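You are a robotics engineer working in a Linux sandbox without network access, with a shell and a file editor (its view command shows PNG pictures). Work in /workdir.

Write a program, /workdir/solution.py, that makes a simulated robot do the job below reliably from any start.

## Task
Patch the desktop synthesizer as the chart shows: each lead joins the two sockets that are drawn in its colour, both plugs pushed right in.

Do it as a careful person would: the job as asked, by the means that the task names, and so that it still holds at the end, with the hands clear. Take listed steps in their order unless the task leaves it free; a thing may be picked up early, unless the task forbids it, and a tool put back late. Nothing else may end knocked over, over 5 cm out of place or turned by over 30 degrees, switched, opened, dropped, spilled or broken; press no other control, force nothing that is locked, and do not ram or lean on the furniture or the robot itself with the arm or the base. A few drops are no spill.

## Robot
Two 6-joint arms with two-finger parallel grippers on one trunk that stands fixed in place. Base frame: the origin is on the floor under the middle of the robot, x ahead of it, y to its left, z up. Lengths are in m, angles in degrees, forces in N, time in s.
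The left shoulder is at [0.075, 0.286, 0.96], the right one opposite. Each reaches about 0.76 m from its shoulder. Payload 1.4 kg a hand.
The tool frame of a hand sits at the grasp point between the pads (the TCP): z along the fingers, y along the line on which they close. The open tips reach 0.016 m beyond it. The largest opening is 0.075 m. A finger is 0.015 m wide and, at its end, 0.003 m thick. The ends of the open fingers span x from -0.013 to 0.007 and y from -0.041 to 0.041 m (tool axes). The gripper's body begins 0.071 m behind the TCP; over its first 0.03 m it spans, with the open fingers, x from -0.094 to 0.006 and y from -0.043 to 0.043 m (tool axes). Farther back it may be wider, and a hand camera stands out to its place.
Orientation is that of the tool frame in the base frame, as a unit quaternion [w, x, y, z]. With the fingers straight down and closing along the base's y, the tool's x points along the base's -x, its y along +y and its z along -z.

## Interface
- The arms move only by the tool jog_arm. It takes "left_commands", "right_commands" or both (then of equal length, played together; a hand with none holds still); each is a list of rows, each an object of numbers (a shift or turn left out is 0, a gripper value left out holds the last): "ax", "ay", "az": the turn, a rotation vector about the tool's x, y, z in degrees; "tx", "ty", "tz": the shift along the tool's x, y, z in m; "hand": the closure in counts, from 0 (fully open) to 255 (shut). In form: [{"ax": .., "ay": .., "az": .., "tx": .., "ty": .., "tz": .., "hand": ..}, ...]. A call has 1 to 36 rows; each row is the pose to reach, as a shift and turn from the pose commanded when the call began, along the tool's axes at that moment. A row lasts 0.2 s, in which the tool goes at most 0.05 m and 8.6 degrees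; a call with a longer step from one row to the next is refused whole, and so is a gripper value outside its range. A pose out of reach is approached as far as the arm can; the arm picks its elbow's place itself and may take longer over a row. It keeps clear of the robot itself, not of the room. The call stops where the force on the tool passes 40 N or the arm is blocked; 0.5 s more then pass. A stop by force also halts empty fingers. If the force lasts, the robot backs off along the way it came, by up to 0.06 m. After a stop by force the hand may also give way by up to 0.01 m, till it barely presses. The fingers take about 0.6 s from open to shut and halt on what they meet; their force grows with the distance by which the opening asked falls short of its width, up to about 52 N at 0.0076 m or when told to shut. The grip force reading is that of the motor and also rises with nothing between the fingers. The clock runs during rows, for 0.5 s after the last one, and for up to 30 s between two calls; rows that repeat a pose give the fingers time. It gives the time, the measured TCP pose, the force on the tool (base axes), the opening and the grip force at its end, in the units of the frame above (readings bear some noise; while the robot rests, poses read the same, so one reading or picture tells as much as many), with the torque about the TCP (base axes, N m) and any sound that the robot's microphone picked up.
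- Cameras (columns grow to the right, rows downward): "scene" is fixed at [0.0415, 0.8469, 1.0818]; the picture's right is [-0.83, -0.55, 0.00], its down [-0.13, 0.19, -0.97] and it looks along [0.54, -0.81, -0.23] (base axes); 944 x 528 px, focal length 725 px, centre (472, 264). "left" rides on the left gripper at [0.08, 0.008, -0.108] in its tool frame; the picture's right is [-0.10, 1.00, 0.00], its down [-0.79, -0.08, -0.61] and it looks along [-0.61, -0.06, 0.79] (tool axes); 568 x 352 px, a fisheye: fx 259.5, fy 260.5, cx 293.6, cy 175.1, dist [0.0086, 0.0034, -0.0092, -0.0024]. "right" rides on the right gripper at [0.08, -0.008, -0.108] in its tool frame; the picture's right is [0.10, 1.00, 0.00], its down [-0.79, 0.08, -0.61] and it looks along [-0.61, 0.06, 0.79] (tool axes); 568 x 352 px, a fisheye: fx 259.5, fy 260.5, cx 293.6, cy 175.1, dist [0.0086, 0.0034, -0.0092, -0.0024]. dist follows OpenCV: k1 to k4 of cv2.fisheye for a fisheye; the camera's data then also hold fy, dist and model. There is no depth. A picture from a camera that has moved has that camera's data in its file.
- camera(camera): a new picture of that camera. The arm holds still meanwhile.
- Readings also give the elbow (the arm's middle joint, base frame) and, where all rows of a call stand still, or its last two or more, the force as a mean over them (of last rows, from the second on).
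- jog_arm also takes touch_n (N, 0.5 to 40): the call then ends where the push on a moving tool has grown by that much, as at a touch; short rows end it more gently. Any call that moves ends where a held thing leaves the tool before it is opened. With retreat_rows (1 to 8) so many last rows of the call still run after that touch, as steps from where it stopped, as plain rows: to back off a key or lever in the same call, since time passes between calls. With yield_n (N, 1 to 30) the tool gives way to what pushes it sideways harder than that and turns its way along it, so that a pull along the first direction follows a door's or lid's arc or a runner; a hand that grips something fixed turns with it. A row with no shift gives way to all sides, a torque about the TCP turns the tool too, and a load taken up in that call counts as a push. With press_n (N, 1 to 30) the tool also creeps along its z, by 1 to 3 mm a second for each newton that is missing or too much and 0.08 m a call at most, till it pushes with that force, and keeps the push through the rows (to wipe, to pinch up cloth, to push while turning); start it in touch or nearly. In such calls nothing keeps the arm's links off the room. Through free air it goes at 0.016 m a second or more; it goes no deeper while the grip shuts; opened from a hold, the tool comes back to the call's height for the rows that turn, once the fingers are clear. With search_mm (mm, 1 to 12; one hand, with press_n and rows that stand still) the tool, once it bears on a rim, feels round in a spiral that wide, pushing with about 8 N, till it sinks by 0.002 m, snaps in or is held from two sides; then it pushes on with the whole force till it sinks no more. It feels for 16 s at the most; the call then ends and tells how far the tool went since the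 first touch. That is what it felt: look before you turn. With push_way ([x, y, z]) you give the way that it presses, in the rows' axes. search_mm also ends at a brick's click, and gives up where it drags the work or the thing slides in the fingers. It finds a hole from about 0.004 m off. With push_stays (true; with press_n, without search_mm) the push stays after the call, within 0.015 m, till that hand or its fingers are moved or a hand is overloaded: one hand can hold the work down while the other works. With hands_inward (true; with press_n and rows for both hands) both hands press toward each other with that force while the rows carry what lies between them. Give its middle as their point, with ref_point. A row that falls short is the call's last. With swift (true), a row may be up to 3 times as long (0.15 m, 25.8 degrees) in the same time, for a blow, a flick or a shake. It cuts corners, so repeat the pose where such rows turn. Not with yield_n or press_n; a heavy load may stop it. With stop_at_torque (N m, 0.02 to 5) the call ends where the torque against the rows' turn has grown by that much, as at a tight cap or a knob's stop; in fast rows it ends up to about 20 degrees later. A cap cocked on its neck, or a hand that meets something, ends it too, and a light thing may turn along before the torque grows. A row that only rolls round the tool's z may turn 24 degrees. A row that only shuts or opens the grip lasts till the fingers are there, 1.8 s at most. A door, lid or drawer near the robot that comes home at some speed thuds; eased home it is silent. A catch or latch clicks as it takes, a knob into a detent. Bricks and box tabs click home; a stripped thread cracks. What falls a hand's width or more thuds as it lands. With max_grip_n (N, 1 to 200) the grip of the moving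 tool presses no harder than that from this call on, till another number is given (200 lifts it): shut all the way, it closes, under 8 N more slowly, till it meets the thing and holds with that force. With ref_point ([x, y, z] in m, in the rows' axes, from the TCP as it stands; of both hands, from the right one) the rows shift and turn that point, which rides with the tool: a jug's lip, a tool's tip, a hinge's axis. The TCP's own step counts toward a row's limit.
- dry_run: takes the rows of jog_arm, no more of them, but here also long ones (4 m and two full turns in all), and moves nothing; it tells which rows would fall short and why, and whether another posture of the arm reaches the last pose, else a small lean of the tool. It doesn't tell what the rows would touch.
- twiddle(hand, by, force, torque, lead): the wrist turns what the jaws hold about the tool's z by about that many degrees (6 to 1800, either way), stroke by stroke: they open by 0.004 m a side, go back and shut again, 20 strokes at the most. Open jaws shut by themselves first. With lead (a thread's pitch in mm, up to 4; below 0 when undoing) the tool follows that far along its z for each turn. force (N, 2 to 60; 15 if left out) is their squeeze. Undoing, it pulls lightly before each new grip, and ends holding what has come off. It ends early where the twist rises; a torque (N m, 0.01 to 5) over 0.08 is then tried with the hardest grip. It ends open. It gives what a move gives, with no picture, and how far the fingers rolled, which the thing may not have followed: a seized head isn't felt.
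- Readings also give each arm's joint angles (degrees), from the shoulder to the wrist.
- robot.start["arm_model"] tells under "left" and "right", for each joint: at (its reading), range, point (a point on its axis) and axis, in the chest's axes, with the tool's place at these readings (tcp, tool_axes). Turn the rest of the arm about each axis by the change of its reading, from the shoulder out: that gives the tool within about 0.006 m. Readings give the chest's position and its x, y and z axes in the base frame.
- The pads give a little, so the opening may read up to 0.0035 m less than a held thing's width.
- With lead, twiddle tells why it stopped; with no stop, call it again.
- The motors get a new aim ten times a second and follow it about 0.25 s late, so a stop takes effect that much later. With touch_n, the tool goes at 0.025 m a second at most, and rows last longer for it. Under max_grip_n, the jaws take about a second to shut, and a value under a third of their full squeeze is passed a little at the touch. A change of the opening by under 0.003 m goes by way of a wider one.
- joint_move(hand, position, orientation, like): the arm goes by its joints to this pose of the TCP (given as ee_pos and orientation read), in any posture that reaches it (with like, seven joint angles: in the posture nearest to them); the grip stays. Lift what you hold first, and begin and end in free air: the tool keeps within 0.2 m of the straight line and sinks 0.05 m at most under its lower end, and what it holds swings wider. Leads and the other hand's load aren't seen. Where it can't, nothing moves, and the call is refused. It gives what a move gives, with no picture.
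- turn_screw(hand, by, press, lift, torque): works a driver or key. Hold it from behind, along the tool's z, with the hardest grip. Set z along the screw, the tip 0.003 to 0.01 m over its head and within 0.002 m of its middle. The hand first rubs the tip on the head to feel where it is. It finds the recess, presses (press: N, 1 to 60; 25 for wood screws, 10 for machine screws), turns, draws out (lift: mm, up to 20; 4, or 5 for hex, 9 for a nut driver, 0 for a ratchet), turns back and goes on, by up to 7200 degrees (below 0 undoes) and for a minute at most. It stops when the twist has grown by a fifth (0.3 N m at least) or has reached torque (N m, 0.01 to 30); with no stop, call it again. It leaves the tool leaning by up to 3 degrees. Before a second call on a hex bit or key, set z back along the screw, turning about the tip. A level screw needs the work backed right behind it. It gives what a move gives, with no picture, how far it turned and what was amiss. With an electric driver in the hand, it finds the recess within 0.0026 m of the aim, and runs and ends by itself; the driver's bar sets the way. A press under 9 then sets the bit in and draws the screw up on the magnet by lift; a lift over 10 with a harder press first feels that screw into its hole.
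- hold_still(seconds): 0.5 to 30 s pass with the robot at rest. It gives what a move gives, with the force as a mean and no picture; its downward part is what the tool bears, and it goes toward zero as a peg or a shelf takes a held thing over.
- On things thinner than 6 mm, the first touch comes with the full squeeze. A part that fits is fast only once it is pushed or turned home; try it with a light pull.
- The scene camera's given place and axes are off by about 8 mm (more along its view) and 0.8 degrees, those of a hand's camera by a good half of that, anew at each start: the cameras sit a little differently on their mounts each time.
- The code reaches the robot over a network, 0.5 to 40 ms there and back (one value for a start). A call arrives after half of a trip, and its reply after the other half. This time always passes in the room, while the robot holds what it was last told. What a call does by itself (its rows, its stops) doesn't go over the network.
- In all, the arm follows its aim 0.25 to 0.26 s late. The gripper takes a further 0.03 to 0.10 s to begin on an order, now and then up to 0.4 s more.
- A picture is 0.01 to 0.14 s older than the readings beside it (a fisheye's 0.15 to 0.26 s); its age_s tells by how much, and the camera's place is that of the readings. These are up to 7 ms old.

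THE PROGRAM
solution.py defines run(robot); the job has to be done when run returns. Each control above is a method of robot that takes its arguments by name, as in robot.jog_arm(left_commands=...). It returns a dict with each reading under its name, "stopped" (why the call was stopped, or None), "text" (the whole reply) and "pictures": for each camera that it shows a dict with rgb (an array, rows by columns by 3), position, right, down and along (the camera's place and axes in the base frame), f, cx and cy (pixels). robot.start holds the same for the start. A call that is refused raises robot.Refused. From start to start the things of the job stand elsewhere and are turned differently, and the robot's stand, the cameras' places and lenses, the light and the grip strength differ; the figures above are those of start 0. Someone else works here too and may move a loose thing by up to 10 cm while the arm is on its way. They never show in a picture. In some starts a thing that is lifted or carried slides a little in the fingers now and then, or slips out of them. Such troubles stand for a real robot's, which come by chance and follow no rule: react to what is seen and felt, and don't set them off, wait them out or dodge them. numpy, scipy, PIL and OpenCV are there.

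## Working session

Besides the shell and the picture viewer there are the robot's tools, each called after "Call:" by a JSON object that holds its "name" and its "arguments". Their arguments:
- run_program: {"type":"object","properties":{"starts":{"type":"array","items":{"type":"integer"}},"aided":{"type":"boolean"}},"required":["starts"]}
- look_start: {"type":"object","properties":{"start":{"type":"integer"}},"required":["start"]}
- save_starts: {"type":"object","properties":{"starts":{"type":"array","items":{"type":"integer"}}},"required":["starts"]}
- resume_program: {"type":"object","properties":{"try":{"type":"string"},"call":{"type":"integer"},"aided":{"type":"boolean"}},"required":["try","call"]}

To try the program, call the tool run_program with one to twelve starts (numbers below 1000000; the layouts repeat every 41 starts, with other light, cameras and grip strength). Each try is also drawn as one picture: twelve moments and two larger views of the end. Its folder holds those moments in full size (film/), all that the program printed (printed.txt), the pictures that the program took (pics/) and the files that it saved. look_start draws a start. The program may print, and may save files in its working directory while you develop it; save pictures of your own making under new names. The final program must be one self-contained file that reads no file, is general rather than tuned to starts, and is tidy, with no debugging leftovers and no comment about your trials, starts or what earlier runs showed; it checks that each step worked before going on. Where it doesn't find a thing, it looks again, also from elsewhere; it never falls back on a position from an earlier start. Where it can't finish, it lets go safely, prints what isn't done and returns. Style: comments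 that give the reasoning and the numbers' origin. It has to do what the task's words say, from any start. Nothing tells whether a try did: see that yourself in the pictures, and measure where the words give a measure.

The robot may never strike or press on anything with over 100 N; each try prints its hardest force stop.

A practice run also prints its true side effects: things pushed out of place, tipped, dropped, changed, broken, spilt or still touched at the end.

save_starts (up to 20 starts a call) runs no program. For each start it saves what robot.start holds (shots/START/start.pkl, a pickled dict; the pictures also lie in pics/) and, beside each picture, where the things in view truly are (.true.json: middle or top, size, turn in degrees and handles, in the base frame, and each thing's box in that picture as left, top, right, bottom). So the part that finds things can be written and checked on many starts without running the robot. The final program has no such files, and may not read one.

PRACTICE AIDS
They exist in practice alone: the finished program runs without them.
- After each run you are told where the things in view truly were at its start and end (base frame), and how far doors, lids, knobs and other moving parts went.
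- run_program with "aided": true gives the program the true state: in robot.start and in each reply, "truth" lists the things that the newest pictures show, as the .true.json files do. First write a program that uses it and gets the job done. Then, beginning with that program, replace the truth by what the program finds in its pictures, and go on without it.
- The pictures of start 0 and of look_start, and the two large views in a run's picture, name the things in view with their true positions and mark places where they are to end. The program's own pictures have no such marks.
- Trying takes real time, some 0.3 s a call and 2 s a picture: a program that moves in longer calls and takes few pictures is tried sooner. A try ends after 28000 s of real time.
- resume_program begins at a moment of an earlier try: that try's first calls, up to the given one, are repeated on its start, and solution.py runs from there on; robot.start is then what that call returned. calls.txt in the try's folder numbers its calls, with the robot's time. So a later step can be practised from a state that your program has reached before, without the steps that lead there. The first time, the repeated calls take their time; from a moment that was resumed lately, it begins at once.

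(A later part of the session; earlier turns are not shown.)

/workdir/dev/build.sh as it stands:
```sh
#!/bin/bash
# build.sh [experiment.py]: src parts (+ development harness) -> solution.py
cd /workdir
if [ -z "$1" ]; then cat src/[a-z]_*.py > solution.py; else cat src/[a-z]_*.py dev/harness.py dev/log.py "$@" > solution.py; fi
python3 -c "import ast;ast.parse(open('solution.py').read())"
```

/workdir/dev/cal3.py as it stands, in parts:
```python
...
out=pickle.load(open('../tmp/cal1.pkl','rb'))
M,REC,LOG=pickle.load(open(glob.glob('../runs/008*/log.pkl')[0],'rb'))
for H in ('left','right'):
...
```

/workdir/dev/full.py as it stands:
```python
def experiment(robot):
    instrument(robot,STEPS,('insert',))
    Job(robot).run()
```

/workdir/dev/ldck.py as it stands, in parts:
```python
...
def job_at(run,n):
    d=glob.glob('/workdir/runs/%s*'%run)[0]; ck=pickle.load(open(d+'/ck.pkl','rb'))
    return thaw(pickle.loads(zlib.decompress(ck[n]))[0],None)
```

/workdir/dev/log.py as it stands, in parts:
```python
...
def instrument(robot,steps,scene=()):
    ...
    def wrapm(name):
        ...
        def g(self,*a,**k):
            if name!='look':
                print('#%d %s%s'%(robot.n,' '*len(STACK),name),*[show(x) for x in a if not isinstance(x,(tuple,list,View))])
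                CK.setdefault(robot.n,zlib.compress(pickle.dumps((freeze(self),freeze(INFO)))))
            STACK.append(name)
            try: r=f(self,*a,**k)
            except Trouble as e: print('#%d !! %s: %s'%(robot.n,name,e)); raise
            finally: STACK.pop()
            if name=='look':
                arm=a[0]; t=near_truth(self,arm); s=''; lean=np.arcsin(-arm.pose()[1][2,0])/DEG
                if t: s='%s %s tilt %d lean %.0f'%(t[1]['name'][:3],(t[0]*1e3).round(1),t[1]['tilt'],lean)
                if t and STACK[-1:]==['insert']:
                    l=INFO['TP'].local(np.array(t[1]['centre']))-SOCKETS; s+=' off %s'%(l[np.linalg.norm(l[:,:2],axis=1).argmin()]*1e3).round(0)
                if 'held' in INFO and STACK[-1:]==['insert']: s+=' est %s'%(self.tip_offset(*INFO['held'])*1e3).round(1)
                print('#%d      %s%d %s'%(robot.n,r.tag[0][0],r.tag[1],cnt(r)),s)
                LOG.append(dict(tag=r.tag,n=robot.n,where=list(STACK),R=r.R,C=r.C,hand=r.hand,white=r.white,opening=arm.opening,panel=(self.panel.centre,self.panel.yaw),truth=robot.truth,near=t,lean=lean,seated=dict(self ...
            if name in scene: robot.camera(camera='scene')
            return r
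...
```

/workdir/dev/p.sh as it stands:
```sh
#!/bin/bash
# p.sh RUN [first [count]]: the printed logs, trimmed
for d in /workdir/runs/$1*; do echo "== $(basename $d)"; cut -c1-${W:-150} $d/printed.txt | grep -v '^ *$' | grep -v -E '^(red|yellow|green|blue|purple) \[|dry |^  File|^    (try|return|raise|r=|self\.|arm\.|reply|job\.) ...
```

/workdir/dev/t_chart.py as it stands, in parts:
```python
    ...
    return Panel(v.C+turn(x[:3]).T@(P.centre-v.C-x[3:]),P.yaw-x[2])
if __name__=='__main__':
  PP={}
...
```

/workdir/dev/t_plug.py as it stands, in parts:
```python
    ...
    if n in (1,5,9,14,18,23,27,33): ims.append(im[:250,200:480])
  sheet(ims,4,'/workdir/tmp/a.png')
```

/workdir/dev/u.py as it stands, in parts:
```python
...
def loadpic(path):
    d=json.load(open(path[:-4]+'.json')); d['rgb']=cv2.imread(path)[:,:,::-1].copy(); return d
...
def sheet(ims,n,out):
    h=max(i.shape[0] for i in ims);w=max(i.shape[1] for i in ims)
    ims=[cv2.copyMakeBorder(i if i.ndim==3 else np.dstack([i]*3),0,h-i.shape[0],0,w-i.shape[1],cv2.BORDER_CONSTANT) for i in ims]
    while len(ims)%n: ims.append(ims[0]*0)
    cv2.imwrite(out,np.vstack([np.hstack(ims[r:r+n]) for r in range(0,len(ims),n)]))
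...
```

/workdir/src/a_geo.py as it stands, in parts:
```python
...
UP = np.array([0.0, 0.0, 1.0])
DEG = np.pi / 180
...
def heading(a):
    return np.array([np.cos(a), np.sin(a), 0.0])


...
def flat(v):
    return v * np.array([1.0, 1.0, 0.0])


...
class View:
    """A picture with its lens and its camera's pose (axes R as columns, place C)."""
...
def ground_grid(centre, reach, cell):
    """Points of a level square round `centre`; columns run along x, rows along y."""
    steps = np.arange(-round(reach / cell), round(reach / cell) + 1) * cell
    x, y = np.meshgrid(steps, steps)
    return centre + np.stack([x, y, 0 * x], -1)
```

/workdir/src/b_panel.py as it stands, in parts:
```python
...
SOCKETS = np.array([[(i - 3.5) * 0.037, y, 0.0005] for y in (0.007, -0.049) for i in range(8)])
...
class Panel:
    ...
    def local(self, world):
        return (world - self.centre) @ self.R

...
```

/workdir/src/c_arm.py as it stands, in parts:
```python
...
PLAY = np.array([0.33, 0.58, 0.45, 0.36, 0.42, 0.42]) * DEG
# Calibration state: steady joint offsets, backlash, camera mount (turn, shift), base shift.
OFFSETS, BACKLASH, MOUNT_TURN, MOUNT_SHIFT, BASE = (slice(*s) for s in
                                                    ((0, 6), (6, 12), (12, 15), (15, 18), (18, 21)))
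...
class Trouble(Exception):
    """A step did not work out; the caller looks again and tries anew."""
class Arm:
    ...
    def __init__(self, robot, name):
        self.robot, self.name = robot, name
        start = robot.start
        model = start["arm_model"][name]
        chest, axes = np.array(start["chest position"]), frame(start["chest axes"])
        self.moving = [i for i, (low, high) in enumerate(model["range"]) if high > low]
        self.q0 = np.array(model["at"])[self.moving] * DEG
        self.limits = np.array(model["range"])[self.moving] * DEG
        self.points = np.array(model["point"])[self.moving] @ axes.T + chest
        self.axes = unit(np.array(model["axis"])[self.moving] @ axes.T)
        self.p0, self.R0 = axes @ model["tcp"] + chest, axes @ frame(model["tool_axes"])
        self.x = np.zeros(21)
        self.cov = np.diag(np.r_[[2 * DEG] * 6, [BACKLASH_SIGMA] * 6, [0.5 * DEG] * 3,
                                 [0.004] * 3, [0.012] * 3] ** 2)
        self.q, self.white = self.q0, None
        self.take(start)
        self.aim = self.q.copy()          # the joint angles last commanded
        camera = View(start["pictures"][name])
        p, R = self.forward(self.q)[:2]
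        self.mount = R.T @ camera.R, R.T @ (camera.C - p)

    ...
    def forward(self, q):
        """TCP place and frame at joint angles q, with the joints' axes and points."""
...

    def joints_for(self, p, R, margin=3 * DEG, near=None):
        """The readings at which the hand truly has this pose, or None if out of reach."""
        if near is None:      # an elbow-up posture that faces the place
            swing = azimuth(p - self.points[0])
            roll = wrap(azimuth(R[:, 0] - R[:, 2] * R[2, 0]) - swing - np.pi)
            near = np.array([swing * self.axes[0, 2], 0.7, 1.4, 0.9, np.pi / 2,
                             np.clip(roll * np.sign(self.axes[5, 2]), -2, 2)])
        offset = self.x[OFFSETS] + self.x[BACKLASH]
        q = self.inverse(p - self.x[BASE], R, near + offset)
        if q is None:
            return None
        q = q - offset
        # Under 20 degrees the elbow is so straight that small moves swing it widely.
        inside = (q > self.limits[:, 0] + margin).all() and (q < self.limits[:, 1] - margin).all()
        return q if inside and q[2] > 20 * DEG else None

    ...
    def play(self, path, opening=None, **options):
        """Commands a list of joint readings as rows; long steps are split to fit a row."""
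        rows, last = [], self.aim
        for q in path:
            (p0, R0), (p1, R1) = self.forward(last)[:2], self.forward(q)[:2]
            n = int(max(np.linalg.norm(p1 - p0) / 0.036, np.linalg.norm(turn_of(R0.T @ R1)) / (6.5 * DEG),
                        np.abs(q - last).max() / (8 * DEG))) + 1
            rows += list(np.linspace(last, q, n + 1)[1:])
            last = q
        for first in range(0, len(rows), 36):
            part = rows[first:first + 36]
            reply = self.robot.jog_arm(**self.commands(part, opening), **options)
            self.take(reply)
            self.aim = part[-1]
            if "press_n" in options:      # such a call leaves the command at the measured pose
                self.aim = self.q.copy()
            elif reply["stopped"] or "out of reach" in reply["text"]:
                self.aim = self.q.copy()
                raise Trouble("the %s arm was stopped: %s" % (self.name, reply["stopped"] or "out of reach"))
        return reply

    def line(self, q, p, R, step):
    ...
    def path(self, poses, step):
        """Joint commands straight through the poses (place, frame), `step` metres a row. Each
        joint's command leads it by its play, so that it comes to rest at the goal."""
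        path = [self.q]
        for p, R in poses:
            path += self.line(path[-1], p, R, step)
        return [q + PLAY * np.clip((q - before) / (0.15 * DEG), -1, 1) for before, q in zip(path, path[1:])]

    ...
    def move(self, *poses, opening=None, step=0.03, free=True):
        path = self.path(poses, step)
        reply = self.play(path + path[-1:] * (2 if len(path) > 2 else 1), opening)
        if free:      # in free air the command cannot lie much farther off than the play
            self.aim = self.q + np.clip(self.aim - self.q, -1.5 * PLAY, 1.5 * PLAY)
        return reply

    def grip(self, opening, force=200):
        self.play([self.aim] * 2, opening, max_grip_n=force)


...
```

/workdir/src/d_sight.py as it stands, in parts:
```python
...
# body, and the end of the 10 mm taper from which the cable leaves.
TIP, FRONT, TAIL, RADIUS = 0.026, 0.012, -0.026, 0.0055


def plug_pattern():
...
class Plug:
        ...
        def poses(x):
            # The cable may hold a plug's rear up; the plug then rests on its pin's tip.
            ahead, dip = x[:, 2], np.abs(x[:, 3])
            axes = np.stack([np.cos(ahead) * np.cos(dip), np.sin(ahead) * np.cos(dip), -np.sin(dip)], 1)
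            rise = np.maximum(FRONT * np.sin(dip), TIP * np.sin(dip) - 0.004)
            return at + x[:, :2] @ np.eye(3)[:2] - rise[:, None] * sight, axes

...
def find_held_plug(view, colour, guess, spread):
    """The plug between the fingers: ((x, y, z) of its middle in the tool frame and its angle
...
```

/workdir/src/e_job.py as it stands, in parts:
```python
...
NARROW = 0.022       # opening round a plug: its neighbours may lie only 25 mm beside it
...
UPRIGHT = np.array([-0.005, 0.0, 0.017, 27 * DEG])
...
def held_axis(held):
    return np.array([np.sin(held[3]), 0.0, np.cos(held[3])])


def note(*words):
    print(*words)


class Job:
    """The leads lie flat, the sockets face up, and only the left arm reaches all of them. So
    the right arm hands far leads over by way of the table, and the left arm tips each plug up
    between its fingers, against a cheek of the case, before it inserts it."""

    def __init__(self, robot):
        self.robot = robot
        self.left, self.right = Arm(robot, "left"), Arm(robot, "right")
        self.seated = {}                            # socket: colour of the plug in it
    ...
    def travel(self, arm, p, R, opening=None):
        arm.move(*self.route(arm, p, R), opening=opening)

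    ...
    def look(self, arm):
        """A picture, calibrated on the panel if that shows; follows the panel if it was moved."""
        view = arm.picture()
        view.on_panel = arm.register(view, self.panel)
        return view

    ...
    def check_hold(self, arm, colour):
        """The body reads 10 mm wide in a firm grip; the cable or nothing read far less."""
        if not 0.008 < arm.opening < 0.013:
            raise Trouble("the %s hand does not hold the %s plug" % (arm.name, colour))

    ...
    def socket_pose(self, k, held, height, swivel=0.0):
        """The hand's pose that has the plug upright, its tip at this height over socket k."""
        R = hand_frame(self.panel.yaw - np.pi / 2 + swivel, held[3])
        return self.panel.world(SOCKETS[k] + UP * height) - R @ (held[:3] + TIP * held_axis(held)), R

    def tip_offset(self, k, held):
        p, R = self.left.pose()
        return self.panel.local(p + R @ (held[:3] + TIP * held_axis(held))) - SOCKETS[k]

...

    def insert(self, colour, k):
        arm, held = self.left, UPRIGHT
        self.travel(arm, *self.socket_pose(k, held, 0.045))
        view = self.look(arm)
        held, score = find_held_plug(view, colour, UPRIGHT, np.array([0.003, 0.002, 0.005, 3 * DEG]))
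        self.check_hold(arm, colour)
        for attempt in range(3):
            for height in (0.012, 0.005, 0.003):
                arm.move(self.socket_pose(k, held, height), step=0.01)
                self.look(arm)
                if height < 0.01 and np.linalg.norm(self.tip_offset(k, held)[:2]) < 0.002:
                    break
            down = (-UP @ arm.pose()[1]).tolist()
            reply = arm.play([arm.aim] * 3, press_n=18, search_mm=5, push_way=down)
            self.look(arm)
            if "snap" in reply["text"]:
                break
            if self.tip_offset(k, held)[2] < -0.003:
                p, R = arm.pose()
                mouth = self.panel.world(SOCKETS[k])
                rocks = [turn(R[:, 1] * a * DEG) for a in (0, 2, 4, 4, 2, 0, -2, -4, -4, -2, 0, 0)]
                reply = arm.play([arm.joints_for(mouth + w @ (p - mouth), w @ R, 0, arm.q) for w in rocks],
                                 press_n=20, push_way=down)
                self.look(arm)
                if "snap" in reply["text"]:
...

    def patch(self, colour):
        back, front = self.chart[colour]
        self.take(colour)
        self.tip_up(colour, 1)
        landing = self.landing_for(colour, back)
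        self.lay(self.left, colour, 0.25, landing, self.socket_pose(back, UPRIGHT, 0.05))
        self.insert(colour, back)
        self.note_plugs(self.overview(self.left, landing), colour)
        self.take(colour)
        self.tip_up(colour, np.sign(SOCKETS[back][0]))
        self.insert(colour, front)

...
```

```bash
cd /workdir; dev/p.sh 034
```

```text
== 034_start4
compliance mm/N
 [[ 8.5 -0.8 -1.6]
 [-0.8  9.1  4.5]
 [-1.6  4.5  5.1]]
tip mm per PLAY
 [[ 2.8  0.7  1.1  0.7 -1.4  0.4]
 [ 1.1 -1.7 -2.6 -1.6 -0.5  0. ]
 [ 0.  -5.2 -2.5 -0.5 -0.1 -0. ]]
0 hover [-1.2  1.   2.3] land [-1.2  1.6  0.3] r 2.0 wig [-1.2  1.7  0.3] [-1.3  1.9  0.2]
1 hover [ 1.  -0.2  3.3] land [ 0.  -1.4 -3.6] r 1.4 wig [-0.  -1.4 -7.2]
2 hover [-1.9 -3.5  1.6] land [-1.8 -3.6  0.3] r 4.1 wig [-2.  -3.3  0.1] [-2.3 -3.1  0.2]
3 hover [1.  2.1 2.5] land [1.3 1.2 0.3] r 1.7 wig [1.4 1.4 0.2] [3.1 1.7 0.1]
4 hover [-1.5  2.9  3. ] land [-1.9  3.8  0.4] r 4.2 wig [-2.   3.9  0.3] [-1.4  8.8  0.4]
5 hover [-0.7 -1.5  2.3] land [ 0.  -1.5 -3.4] r 1.5 wig [-0.  -1.3 -6.9]
6 hover [-5.4  0.8  3.3] land [-4.9  0.6  0.4] r 5.0 wig [-5.   0.7  0.4] [-5.4  4.7  0.3]
7 hover [-4.3 -0.2  2.5] land [-4.4 -0.2  0.5] r 4.4 wig [-4.5 -0.   0.4] [-3.3 -0.4  0.2]
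8 hover [3.1 1.9 2.8] land [3.5 0.9 0.3] r 3.6 wig [3.1 1.3 0. ] [ 2.9  1.8 -0. ]
9 hover [-0.6 -0.1  1.3] land [ 0.  -1.6 -3.3] r 1.6 wig [ 0.1 -1.4 -7.3]
10 hover [-1.7  1.7  1.8] land [-1.9  1.9  0.3] r 2.7 wig [-2.1  1.8  0.1] [-2.1  1.2 -0.1]
11 hover [ 2.2 -1.1  2.6] land [ 0.1 -1.4 -2.4] r 1.4 wig [ 0.1 -1.4 -7.1]
12 hover [-2.4  0.9  2.4] land [-2.8  1.5 -0.1] r 3.1 wig [-2.7  1.7 -0. ] [-2.7  1.8 -0.1]
13 hover [-3.   0.5  2. ] land [-3.   0.3  0.1] r 3.0 wig [-2.9  0.9 -0.1] [-2.8  1.6  0. ]
14 hover [-0.9  1.2  2.4] land [-0.5  1.4  0. ] r 1.5 wig [-0.3  1.6  0. ] [-0.1  1.7  0. ]
15 hover [-0.3  3.4  2.4] land [-0.5  3.7  0.3] r 3.7 wig [-0.4  3.8  0.3] [-0.6  7.1  0.2]
16 hover [-0.3 -4.   2.1] land [-0.4 -4.   0.2] r 4.1 wig [ 0.  -1.5 -4.1]
17 hover [-0.6 -1.9  1.5] land [ 0.1 -1.6 -3.1] r 1.6 wig [ 0.1 -1.4 -6.9]
18 hover [-2.5 -2.6  1.4] land [-2.2 -3.   0.2] r 3.7 wig [-2.2 -3.1  0. ] [-0.2 -1.5 -5.1]
19 hover [2.4 0.2 2.2] land [2.2 0.4 0.1] r 2.3 wig [ 2.1  0.9 -0.2] [ 2.4  1.1 -0.1]
20 hover [1.8 1.2 3. ] land [ 2.   0.6 -0.1] r 2.0 wig [ 2.   0.6 -0.1] [ 2.3  0.9 -0. ]
21 hover [ 2.1 -0.3  3.1] land [ 2.5 -1.2 -0. ] r 2.8 wig [ 0.1 -1.5 -6.1]
22 hover [-1.5 -1.5  2.3] land [ 0.1 -1.7 -3.2] r 1.7 wig [ 0.1 -1.4 -7.3]
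23 hover [-1.4 -0.3  3.3] land [ 0.1 -1.6 -4.3] r 1.6 wig [ 0.1 -1.5 -7.3]
calls 236
```

```bash
cd /workdir; python3 - <<'EOF'
import re
s=open('src/c_arm.py').read()
s=s.replace('''# Calibration state: steady''','''STIFFNESS = np.array([80.0, 80, 80, 10, 10, 10])      # N m per radian of a joint's lag
# Calibration state: steady''')
s=s.replace('''    def joints_for(self, p, R, margin''','''    def jacobian(self, point):
        """How a point of the hand (tool frame) shifts and turns with each joint."""
        p, R, axes, points = self.forward(self.q + self.x[OFFSETS])
        return np.vstack([np.cross(axes, p + R @ point - points).T, axes.T])

    def joints_for(self, p, R, margin''')
s=s.replace('''            if "press_n" in options:      # such a call leaves the command at the measured pose
                self.aim = self.q.copy()
            elif reply["stopped"]''','''            self.heard += reply["text"]
            if reply["stopped"]''')
s=s.replace('''        rows, last = [], self.aim
''','''        rows, last, self.heard = [], self.aim, ""
''')
s=s.replace('''        self.q, self.white = self.q0, None
''','''        self.q, self.white, self.heard = self.q0, None, ""
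''')
s=s.replace('''        path = self.path(poses, step)
        reply = self.play(path + path[-1:] * (2 if len(path) > 2 else 1), opening)
        if free:      # in free air the command cannot lie much farther off than the play
            self.aim = self.q + np.clip(self.aim - self.q, -1.5 * PLAY, 1.5 * PLAY)
        return reply
''','''        path = self.path(poses, step)
        self.play(path + path[-1:] * (2 if len(path) > 2 else 1), opening)
        if free:
            # The robot does not tell its command. What is missed in free air is partly chance
            # and partly an error in the command as it is reckoned here.
            missed = self.joints_for(*poses[-1], 0, self.q) - self.q
            self.aim = self.q + np.clip(self.aim - self.q - 0.35 * missed, -2.5 * PLAY, 2.5 * PLAY)
''')
s=s.replace('''                raise Trouble("the %s arm was stopped: %s" % (self.name, reply["stopped"] or "out of reach"))
        return reply
''','''                raise Trouble("the %s arm was stopped: %s" % (self.name, reply["stopped"] or "out of reach"))
''')
open('src/c_arm.py','w').write(s)

s=open('src/e_job.py').read()
a=s.index('    def insert(self, colour, k):'); b=s.index('    def patch(self, colour):')
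s=s[:a]+'''    def insert(self, colour, k):
        arm = self.left
        self.travel(arm, *self.socket_pose(k, UPRIGHT, 0.03))
        view = self.look(arm)
        self.check_hold(arm, colour)
        held, score = find_held_plug(view, colour, UPRIGHT, np.array([0.003, 0.002, 0.005, 3 * DEG]))
        pin = Pin(self, k, held)
        pin.measure()
        pin.find_hole()
        pin.push_home()
        self.seated[k] = colour
        arm.grip(NARROW)
        p, R = arm.pose()
        arm.move((p - R[:, 2] * 0.03 + UP * 0.015, R), (p - R[:, 2] * 0.07 + UP * 0.04, R), step=0.015)
        self.look(arm)

'''+s[b:]
a=s.index('class Job:')
s=s[:a]+'''class Pin:
    """The held plug's pin on its way into a socket. Its tip's place is reckoned from the
    socket's mouth, in the panel's axes.

    Seen from the tip, the arm yields some 9 mm for each newton. So a force is made by adding
    to the command what that force bends the joints; the hand then keeps its attitude."""

    def __init__(self, job, k, held):
        self.job, self.arm, self.k, self.held = job, job.left, k, held
        self.tip = held[:3] + TIP * held_axis(held)
        self.over = self.arm.joints_for(*job.socket_pose(k, held, 0), 0, self.arm.q)
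        if self.over is None:
            raise Trouble("socket %d is out of reach" % k)
        self.J = np.kron(np.eye(2), job.panel.R.T) @ self.arm.jacobian(self.tip)
        # The way from which each joint comes. Those of shoulder and wrist that swing the tip
        # sideways come from opposite sides, so that the run-up stays near the socket.
        self.way = np.where(self.shift(-UP) < 0, -1, 1)
        self.way[4] = -self.way[0] * np.sign(self.J[:3, 0] @ self.J[:3, 4])
        self.over = self.over + self.way * PLAY

    def shift(self, by, turned=(0, 0, 0)):
        return np.linalg.solve(self.J, np.r_[by, turned])

    def press(self, force, wobble=0.0, rows=2):
        """Commands that press down with this force, circled by a sideways one."""
        circle = [heading(i * np.pi / 4) * min(1, i / 3, (rows - 1 - i) / 3) for i in range(rows)]
        return (wobble * np.array(circle) - UP * force) @ self.J[:3] / STIFFNESS

    def where(self):
        self.view = self.job.look(self.arm)
        p, R = self.arm.pose()
        return self.job.panel.local(p + R @ self.tip) - SOCKETS[self.k]

    def hover(self, place, gain):
        """Brings the tip to a place just over the panel. The joints stick and slip by several
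        millimetres, but after the same run-up they stop within 1 mm of the same place."""
        goal, lift, back = self.over + self.shift(place), self.shift(UP * 0.014), self.way * PLAY
        self.arm.play([self.arm.q + 1.5 * lift] * 2 + [goal + a * lift - b * back for a, b in (
            (1, 0), (1, 4), (1, 4), (1, 2), (1, 0), (0.66, 0), (0.33, 0), (0, 0), (0, 0))])
        at = self.where()
        self.over = self.over + gain * self.shift(place - at)
        return at

    def land(self, height, wobble):
        start, down = self.arm.aim, self.shift(-UP * max(height, 0))
        self.arm.play([start + down / 2, *(start + down + np.vstack(
            [self.press(0, 0, 1), self.press(2, 0, 1), self.press(4), self.press(5, wobble, 20 if wobble else 1)]))])
        return self.where()

    def measure(self):
        """The camera tells the way to the tip, but not how far off it is; a touch on the flat
        of the panel does."""
        at = self.land(self.hover(np.array([0, -0.014, 0.008]), 1)[2], 0)
        p, R = self.arm.pose()
        sight = p + R @ self.tip - self.view.C
        self.tip = self.tip - sight * at[2] / sight[2] @ R
        self.over = self.over + self.shift(sight * at[2] / sight[2] @ self.job.panel.R)
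        note("      touch", (at * 1e3).round(1), "tip", (self.tip * 1e3).round(1))

    def find_hole(self):
        """Sets the tip down where the hole most likely is, until it drops in. With a wobble, the
        socket's funnel takes it from 2.4 mm off; each miss rules that much out."""
        places = ground_grid(np.zeros(3), 0.012, 0.0005)
        chance = (1 + ((places[..., :2] / [0.002, 0.004]) ** 2).sum(-1)) ** -2
        for _ in range(30):
            worth = cv2.GaussianBlur(chance, (0, 0), 3)
            goal = places.reshape(-1, 3)[worth.argmax()]
            at = self.hover(goal + UP * 0.0035, 0.6)
            note("      hover", (at * 1e3).round(1), "goal", (goal * 1e3).round(1))
            if np.linalg.norm(flat(at - goal)) < 0.0022:
                at = self.land(at[2], 2)
                note("      landed", (at * 1e3).round(1))
                if at[2] < -0.0025:
                    return
                chance *= np.where(np.linalg.norm(flat(places - at), axis=-1) < 0.0024, 0.1, 1)
        raise Trouble("the pin does not find socket %d" % self.k)

    def push_home(self):
        """The pin drops in by half its length; the rest takes a push, and a plug that stands
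        within some 7 degrees of upright. So the hand tries several leans."""
        start, depth = self.arm.q, -self.where()[2] if False else None
        start, depth = self.arm.q, -self.where()[2]
        for lean in np.array([0, 6, -6, 12, -12, 18, -18, 0]) * DEG:
            pose = start + self.shift(UP * (depth - PIN), (lean, 0, 0))
            self.arm.play(pose + np.vstack([self.press(8), self.press(12), self.press(16), self.press(20, 1.5, 12)]))
            snapped, at = "snap" in self.arm.heard, self.where()
            note("      pushed", round(lean / DEG), (at * 1e3).round(1), snapped, self.arm.force)
            if snapped or at[2] < 0.0012 - PIN:
                self.arm.play([self.arm.q + self.press(8)[0], self.arm.q, self.arm.q])
                return
        raise Trouble("the plug does not go home in socket %d" % self.k)


'''+s[a:]
s=s.replace('''        start, depth = self.arm.q, -self.where()[2] if False else None
''','')
open('src/e_job.py','w').write(s)
s=open('src/d_sight.py').read()
s=s.replace('''TIP, FRONT, TAIL, RADIUS = 0.026, 0.012, -0.026, 0.0055
''','''TIP, FRONT, TAIL, RADIUS = 0.026, 0.012, -0.026, 0.0055
PIN = TIP - FRONT
''')
open('src/d_sight.py','w').write(s)
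s=open('dev/log.py').read()
s=s.replace('''                if 'held' in INFO and STACK[-1:]==['insert']: s+=' est %s'%(self.tip_offset(*INFO['held'])*1e3).round(1)
''','')
open('dev/log.py','w').write(s)
EOF
dev/build.sh dev/full.py
```

```text
(no output)
```

Call:
{"name": "run_program", "arguments": {"starts": [4,2], "aided": true}}

```text
start 4: the program ran to its end; ended at 441 s after 244 calls; force stops 0; side effects: pat purple b is still touched; pat purple lead is still touched; picture: runs/035_start4/film.png
truly, at the start (base frame, m): red patch lead middle [0.564, -0.066, 0.743]; red patch plug middle [0.387, -0.076, 0.745], turned -82.0 degrees; red patch plug middle [0.742, -0.055, 0.745], turned 98.0 degrees; blue patch lead middle [0.595, -0.186, 0.743]; blue patch plug middle [0.417, -0.185, 0.745], turned -85.0 degrees; blue patch plug middle [0.773, -0.185, 0.745], turned 94.0 degrees; green patch lead middle [0.586, -0.114, 0.743]; green patch plug middle [0.409, -0.137, 0.745], turned -78.0 degrees; green patch plug middle [0.762, -0.091, 0.745], turned 101.0 degrees; yellow patch lead middle [0.586, -0.227, 0.743]; yellow patch plug middle [0.408, -0.23, 0.745], turned -85.0 degrees; yellow patch plug middle [0.764, -0.225, 0.745], turned 95.0 degrees; purple patch lead middle [0.595, -0.263, 0.743]; purple patch plug middle [0.417, -0.26, 0.745], turned -86.0 degrees; purple patch plug middle [0.773, -0.267, 0.745], turned 93.0 degrees; desktop synthesizer middle [0.558, 0.303, 0.767], turned -101.0 degrees
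truly, at the end (base frame, m): red patch lead middle [0.564, -0.066, 0.743]; red patch plug middle [0.387, -0.076, 0.745], turned -83.0 degrees; red patch plug middle [0.742, -0.055, 0.745], turned 97.0 degrees; blue patch lead middle [0.595, -0.186, 0.743]; blue patch plug middle [0.417, -0.185, 0.745], turned -85.0 degrees; blue patch plug middle [0.773, -0.185, 0.745], turned 94.0 degrees; green patch lead middle [0.586, -0.114, 0.743]; green patch plug middle [0.409, -0.137, 0.745], turned -79.0 degrees; green patch plug middle [0.762, -0.091, 0.745], turned 100.0 degrees; yellow patch lead middle [0.586, -0.227, 0.743]; yellow patch plug middle [0.408, -0.23, 0.745], turned -85.0 degrees; yellow patch plug middle [0.764, -0.225, 0.745], turned 95.0 degrees; purple patch lead middle [0.596, 0.406, 0.82]; purple patch plug middle [0.589, 0.429, 0.794], turned -11.0 degrees; purple patch plug middle [0.544, 0.438, 0.808], turned 125.0 degrees; desktop synthesizer middle [0.558, 0.303, 0.767], turned -101.0 degrees

start 2: the program ran to its end; ended at 449 s after 246 calls; force stops 0; side effects: pat purple b is still touched; pat purple lead is still touched; picture: runs/035_start2/film.png
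truly, at the start (base frame, m): red patch lead middle [0.517, -0.058, 0.743]; red patch plug middle [0.346, -0.006, 0.745], turned -102.0 degrees; red patch plug middle [0.687, -0.109, 0.745], turned 77.0 degrees; blue patch lead middle [0.545, -0.185, 0.743]; blue patch plug middle [0.367, -0.185, 0.745], turned -85.0 degrees; blue patch plug middle [0.723, -0.185, 0.745], turned 94.0 degrees; green patch lead middle [0.545, -0.21, 0.743]; green patch plug middle [0.367, -0.21, 0.745], turned -84.0 degrees; green patch plug middle [0.723, -0.21, 0.745], turned 94.0 degrees; yellow patch lead middle [0.545, -0.235, 0.743]; yellow patch plug middle [0.367, -0.235, 0.745], turned -84.0 degrees; yellow patch plug middle [0.723, -0.235, 0.745], turned 95.0 degrees; purple patch lead middle [0.545, -0.26, 0.743]; purple patch plug middle [0.367, -0.26, 0.745], turned -84.0 degrees; purple patch plug middle [0.723, -0.26, 0.745], turned 95.0 degrees; desktop synthesizer middle [0.558, 0.255, 0.767], turned -86.0 degrees
truly, at the end (base frame, m): red patch lead middle [0.517, -0.058, 0.743]; red patch plug middle [0.346, -0.006, 0.745], turned -106.0 degrees; red patch plug middle [0.687, -0.109, 0.745], turned 74.0 degrees; blue patch lead middle [0.545, -0.185, 0.743]; blue patch plug middle [0.367, -0.185, 0.745], turned -85.0 degrees; blue patch plug middle [0.723, -0.185, 0.745], turned 94.0 degrees; green patch lead middle [0.545, -0.21, 0.743]; green patch plug middle [0.367, -0.21, 0.745], turned -84.0 degrees; green patch plug middle [0.723, -0.21, 0.745], turned 94.0 degrees; yellow patch lead middle [0.545, -0.235, 0.743]; yellow patch plug middle [0.367, -0.235, 0.745], turned -84.0 degrees; yellow patch plug middle [0.723, -0.235, 0.745], turned 95.0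 degrees; purple patch lead middle [0.573, 0.357, 0.817]; purple patch plug middle [0.557, 0.385, 0.794], turned 5.0 degrees; purple patch plug middle [0.509, 0.381, 0.804], turned 50.0 degrees; desktop synthesizer middle [0.559, 0.255, 0.767], turned -86.0 degrees
```

```bash
cd /workdir; dev/p.sh 035_start4 1 130
```

```text
== 035_start4
chart: {'red': (1, 10), 'yellow': (5, 14), 'green': (4, 11), 'blue': (6, 13), 'purple': (0, 8)}
#20 overview right [ 0.3  -0.15]
#22      r5 - 
#22 patch purple
#23  stage right purple [ 0.395 -0.256]/-179 1
#23   pick right purple [ 0.395 -0.256]/-179 1
#26      r6 - pur [-4.8  5.6 73.6] tilt 90 lean -0
#29      r7 - pur [-4.9  1.9 39.2] tilt 90 lean -0
#32      r8 - pur [-4.8  0.8 21.1] tilt 90 lean 0
#36   lay right purple 0.335 [ 0.612 -0.     0.75 ]
#45  pick left purple [0.405 0.075]/180
#48      l6 - pur [-3.6 -3.3 71.3] tilt 73 lean 0
#51      l7 - pur [ 1.3  2.1 36.7] tilt 73 lean 0
#54      l8 - pur [-0.9  1.8 16.8] tilt 73 lean 0
#58  tip_up purple 1
#60      l9 18/18 6/6 h1 pur [0.9 1.2 8.3] tilt 52 lean 21
#62      l10 18/18 11/11 h0 pur [1.  1.5 8.3] tilt 51 lean 22
#66      l11 18/18 17/17 h2 pur [-1.3  1.5 11.4] tilt 23 lean 19
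   reached [18.8 17.4] aim [ 3. 24.]
#68      l12 18/18 18/18 h3 pur [-3.4  0.9 12.5] tilt 2 lean 18
   reached [ 6.1 26.7] aim [-5.  31.6]
#71      l13 18/18 14/14 h3 pur [-3.7  1.2 12.8] tilt 16 lean 0
#71  lay left purple 0.25 [0.386 0.474 0.756]
#75  insert purple 0
#77      l14 24/25 57/58 h15 pur [-2.9  0.4 12.9] tilt 10 lean 27 off [ 0. -2. 61.]
      held [-6.  -0.3 14. ] 25.6 score 0.15
#79      l15 24/28 61/64 h15 pur [-2.4 -0.3 12.3] tilt 9 lean 26 off [ -1. -19.  35.]
#81      l16 22/23 62/64 h15 pur [-2.7 -0.1 12.9] tilt 8 lean 25 off [ -1. -19.  25.]
      touch [ -0.3 -15.6  -0.6] tip [ 5.6 -0.3 36.6]
#83      l17 20/23 55/55 h14 pur [-2.9  0.4 12.7] tilt 9 lean 26 off [-0. -1. 29.]
      hover [0.6 2.2 3.8] goal [0. 0. 0.]
#85      l18 19/22 55/55 h14 pur [-2.7  0.1 12.3] tilt 8 lean 26 off [-2. -3. 27.]
      hover [-1.2 -0.   1.5] goal [0. 0. 0.]
#87      l19 17/20 54/56 h15 pur [-3.3  0.2 12.4] tilt 9 lean 26 off [-1. -4. 20.]
      landed [ 0.2 -1.3 -5.7]
#88      l20 17/20 54/56 h15 pur [-3.3  0.2 12.4] tilt 9 lean 26 off [-1. -4. 20.]
#90      l21 16/20 55/57 h12 pur [-3.5  0.1 12.4] tilt 9 lean 26 off [-1. -4. 17.]
      pushed 0 [ 0.1 -1.5 -8.7] False [ 2.8  0.1 20.9]
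#92      l22 17/21 56/58 h11 pur [-2.9 -0.  12.2] tilt 16 lean 33 off [ 0. -7. 16.]
      pushed 6 [ 0.1 -0.6 -9.1] False [ 1.7 -0.1 19.8]
   |#93 heard: snap
#94      l23 16/19 54/55 h13 pur [-2.8 -0.3 12.7] tilt 3 lean 20 off [ 0. -2. 12.]
      pushed -6 [  0.2  -1.3 -13.4] True [ 5.3  0.8 17.4]
#98      l24 32/32 68/69 h15 
#99  overview left [0.386 0.474 0.756]
#101      l25 21/21 54/57 h13 
#102  pick left purple [0.422 0.458]/171
#105      l26 - pur [ 3.7 -0.8 62.8] tilt 61 lean 1
#108      l27 - pur [ 6.5  1.4 29.3] tilt 61 lean 0
#111      l28 - pur [ 4.9  0.4 12.6] tilt 61 lean 0
#115  tip_up purple -1.0
#117      l29 16/18 6/9 h0 pur [3.2 0.8 3.3] tilt 40 lean 22
#119      l30 16/18 10/12 h1 pur [4.1 0.8 2.5] tilt 39 lean 22
#123      l31 17/18 17/17 h1 pur [0.3 0.4 5.6] tilt 24 lean 19
   reached [21.9 22.5] aim [ 3. 24.]
#125      l32 16/18 18/20 h4 pur [-8.   1.2 10.6] tilt 15 lean 18
   reached [ 8.6 23.4] aim [-5.  26.5]
#128      l33 17/18 16/18 h2 pur [-8.   0.7 11.2] tilt 17 lean 16
#128  insert purple 8
#130      l34 30/31 71/72 h15 pur [-7.8 -0.1 10.3] tilt 6 lean 27 off [-4. -0. 68.]
      held [-1.1 -0.6 22.7] 26.0 score 0.22
#132      l35 23/23 62/63 h15 pur [-7.2 -0.7  9.7] tilt 7 lean 26 off [  0. -15.  46.]
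#134      l36 20/20 54/55 h12 pur [-7.7 -0.5  9.9] tilt 10 lean 23 off [  5. -25.  26.]
      touch [  6.6 -27.3 -14.4] tip [19.   0.7 26.7]
#136      l37 16/21 61/61 h14 pur [-7.  -0.3 10. ] tilt 7 lean 26 off [ 1. 14. 28.]
      hover [-0.1 -2.3  1.7] goal [0. 0. 0.]
#138      l38 19/21 62/62 h15 pur [-7.2 -0.1  9.8] tilt 7 lean 26 off [ 2. 15. 30.]
      hover [ 0.9 -1.3  3.4] goal [0. 0. 0.]
#140      l39 16/21 59/60 h14 pur [-7.7 -0.2  9.8] tilt 7 lean 26 off [ 2. 14. 26.]
      landed [ 1.2 -2.7 -0.8]
#142      l40 16/21 65/66 h14 pur [-7.3 -0.4  9.9] tilt 7 lean 26 off [ 0. 17. 30.]
      hover [-0.8  0.4  3.4] goal [0. 1. 0.]
#144      l41 16/21 60/60 h14 pur [-7.5  0.   9.7] tilt 7 lean 26 off [ 0. 16. 26.]
      landed [ 0.1 -0.7 -0.7]
#146      l42 20/22 65/65 h14 pur [-7.7 -0.5 10.2] tilt 7 lean 26 off [ 2. 18. 29.]
      hover [0.9 1.2 2.6] goal [0.  2.5 0. ]
#148      l43 16/21 60/61 h15 pur [-7.8 -0.4  9.9] tilt 7 lean 26 off [ 2. 18. 26.]
      landed [ 1.   1.3 -0.7]
#150      l44 21/22 64/64 h14 pur [-7.6 -0.7 10.5] tilt 7 lean 26 off [ 1. 20. 29.]
      hover [-0.6  2.9  2.9] goal [-0.5  4.   0. ]
#152      l45 20/21 60/60 h13 pur [-8.  -0.4 10. ] tilt 7 lean 26 off [ 1. 20. 26.]
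      landed [-0.3  2.7 -0.7]
#154      l46 18/21 65/66 h14 pur [-6.8  0.1 10. ] tilt 7 lean 26 off [-2. 13. 32.]
      hover [-2.7 -2.7  5.8] goal [-1.5 -4.5  0. ]
#156      l47 14/19 59/59 h13 pur [-7.8 -0.6  9.6] tilt 7 lean 26 off [-1. 13. 26.]
      landed [-2.3 -3.2 -1. ]
#158      l48 22/24 63/64 h14 pur [-7.4  0.   9.7] tilt 7 lean 26 off [ 3. 22. 29.]
      hover [2.6 6.1 2.2] goal [0.5 6.  0. ]
#160      l49 20/22 60/61 h15 pur [-7.7 -0.1  9.8] tilt 7 lean 26 off [ 3. 22. 26.]
      landed [ 2.6  5.8 -0.8]
#162      l50 16/21 62/62 h15 pur [-7.5 -0.6  9.6] tilt 7 lean 26 off [ 0. 12. 31.]
      hover [-1.  -4.7  4.1] goal [ 0. -6.  0.]
#164      l51 15/20 59/60 h14 pur [-7.6 -0.4  9.6] tilt 7 lean 26 off [ 0. 11. 26.]
      landed [-0.4 -5.8 -1. ]
#166      l52 19/21 64/65 h14 pur [-7.1  0.   9.9] tilt 7 lean 26 off [-2. 17. 29.]
      hover [-2.4  1.1  2.6] goal [-3.  1.  0.]
#168      l53 17/20 60/60 h14 pur [-7.3 -0.4  9.5] tilt 7 lean 26 off [-2. 16. 26.]
      landed [-2.5  0.3 -0.9]
#170      l54 17/22 65/66 h14 pur [-7.2 -0.1 10.5] tilt 7 lean 26 off [-1. 23. 29.]
      hover [-1.7  6.1  3. ] goal [-1.5  6.   0. ]
#172      l55 20/21 61/61 h14 pur [-7.5 -0.   9.7] tilt 7 lean 26 off [-1. 22. 26.]
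      landed [-1.3  5.2 -0.8]
#174      l56 20/23 65/65 h14 pur [-7.6 -0.6 10.1] tilt 7 lean 26 off [ 6. 16. 31.]
      hover [ 4.2 -0.9  4.4] goal [4. 0. 0.]
#176      l57 16/21 59/60 h14 pur [-8.2 -0.6 10. ] tilt 7 lean 26 off [ 6. 16. 26.]
      landed [ 4.4 -1.4 -0.9]
#178      l58 17/22 62/63 h14 pur [-7.1 -0.2  9.9] tilt 7 lean 26 off [ 2. 11. 30.]
      hover [ 1.5 -5.1  3.5] goal [ 2.5 -6.   0. ]
#180      l59 20/21 59/60 h14 pur [-7.3 -0.3  9.4] tilt 7 lean 26 off [ 3. 10. 26.]
      landed [ 1.9 -6.  -1.1]
#182      l60 21/23 64/65 h14 pur [-8.1  0.1 10.4] tilt 7 lean 26 off [ 3. 25. 29.]
      hover [2.  8.2 2.5] goal [0. 9. 0.]
#184      l61 19/23 60/61 h14 pur [-8.  -0.4 10. ] tilt 7 lean 26 off [ 3. 24. 26.]
      landed [ 1.9  7.3 -0.8]
#186      l62 19/24 64/65 h14 pur [-7.7 -0.8 10.5] tilt 7 lean 26 off [ 5. 21. 30.]
      hover [3.2 3.6 3.8] goal [4.  2.5 0. ]
#188      l63 17/22 60/61 h15 pur [-7.7 -0.7  9.5] tilt 6 lean 26 off [ 5. 20. 26.]
      landed [ 3.5  3.3 -1.1]
#190      l64 20/22 61/61 h15 pur [-7.4 -0.   9.8] tilt 7 lean 26 off [-1.  7. 31.]
      hover [-1.6 -9.   4.3] goal [-0.5 -9.5  0. ]
#192      l65 15/20 58/59 h15 pur [-7.5 -0.7 10.3] tilt 7 lean 26 off [ 0.  6. 25.]
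      landed [ -0.8 -11.   -1.3]
#194      l66 16/21 64/65 h15 pur [-7.4  0.2  9.8] tilt 7 lean 26 off [-4. 18. 30.]
      hover [-4.6  1.6  3.2] goal [-4.   3.5  0. ]
#196      l67 16/20 60/61 h14 pur [-8.2 -0.6 10. ] tilt 7 lean 26 off [-3. 18. 26.]
      landed [-4.2  1.  -0.9]
#198      l68 18/23 65/65 h14 pur [-7.7  0.3 10.7] tilt 7 lean 26 off [ 1. 26. 29.]
      hover [0. 9. 3.] goal [-1.5  9.   0. ]
#200      l69 20/22 61/61 h15 pur [-8.   0.2 10. ] tilt 7 lean 26 off [ 1. 26. 26.]
      landed [ 0.1  9.  -0.8]
```

```bash
cd /workdir; cat dev/lay.py; cat > dev/hv.py <<'EOF'
from lay import *
def entries(runs,where=('insert',)):
    out=[]
    for r in runs:
        for d in sorted(glob.glob('/workdir/runs/%s*'%r)):
            if not os.path.exists(d+'/log.pkl'): continue
            L=pickle.load(open(d+'/log.pkl','rb')); fs={a:sorted(glob.glob(d+'/pics/*_%s.png'%a),key=lambda f:int(os.path.basename(f).split('_')[0])) for a in ('left','right')}
            for e in L:
                if where and not (e['where'] and e['where'][-1] in where): continue
                a,i=e['tag']; f=fs[a][i-1+(len(fs[a])>0 and os.path.basename(fs[a][0]).startswith('000'))] if i<=len(fs[a]) else None
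                if f: e['file']=f; e['run']=os.path.basename(d); out.append(e)
    return out
def view_of(e):
    v=View(loadpic(e['file'])); v.R,v.C,v.hand,v.white,v.opening=e['R'],e['C'],e['hand'],e['white'],e['opening']; return v
if __name__=='__main__':
    E=entries([sys.argv[1]],None); want=list(map(int,sys.argv[2:])); ims=[]
    for e in E:
        if e['tag'][0]=='left' and e['tag'][1] in want:
            v=view_of(e); im=v.rgb[105:255,255:325,::-1]; im=(255*(im/255.)**.55).astype(np.uint8); im=cv2.resize(im,None,fx=3.5,fy=3.5,interpolation=cv2.INTER_CUBIC)
            cv2.putText(im,str(e['tag'][1]),(4,16),0,.55,(0,255,255),1); ims.append(im)
    sheet(ims,6,'/workdir/tmp/a.png')
EOF
cd dev; python3 hv.py 035_start4 9 13 14 16 34 36
```

```text
import pickle,json,glob,sys,numpy as np
src=''.join(open(f).read() for f in sorted(glob.glob('/workdir/src/[a-z]_*.py'))); exec(src)
np.set_printoptions(precision=2,suppress=True,linewidth=200)
class Fake:
    def __init__(s,n): s.start=pickle.load(open('/workdir/shots/%d/start.pkl'%n,'rb'))
def truth(n):
    out={}
    for f in glob.glob('/workdir/shots/%d/pics/*.true.json'%n):
        d=json.load(open(f)); d=d['things'] if isinstance(d,dict) else d
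        for t in d: out[(t['name'],tuple(t['centre']))]=t
    return list(out.values())
def true_panel(n):
    sy=[t for t in truth(n) if 'synth' in t['name']][0]; return Panel([*sy['centre'][:2],.7815],sy['yaw']*DEG)Traceback (most recent call last):
  File "/workdir/dev/hv.py", line 16, in <module>
    E=entries([sys.argv[1]],None); want=list(map(int,sys.argv[2:])); ims=[]
  File "/workdir/dev/hv.py", line 6, in entries
    if not os.path.exists(d+'/log.pkl'): continue
           ^^
NameError: name 'os' is not defined. Did you forget to import 'os'?
```

View /workdir/tmp/a.png

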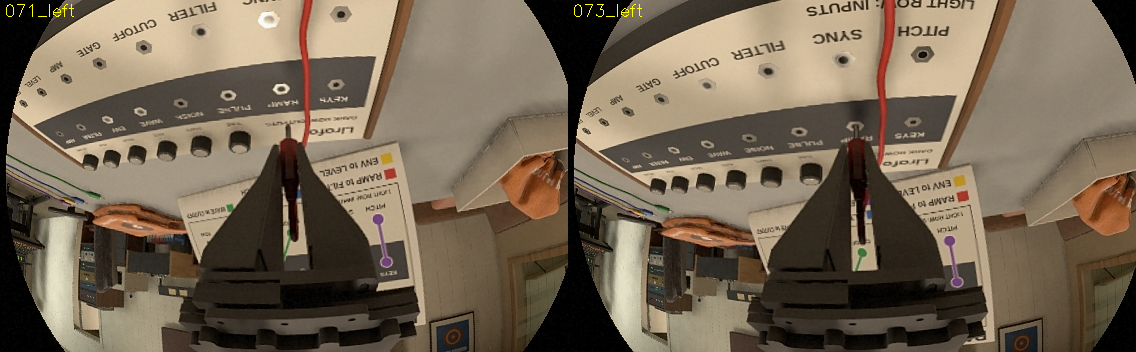

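```bash
cd /workdir/dev; sed -i '1a from u import loadpic, sheet, plots\nimport os' hv.py; python3 hv.py 035_start4 9 13 14 16 34 36
```

```text
(no output)
```

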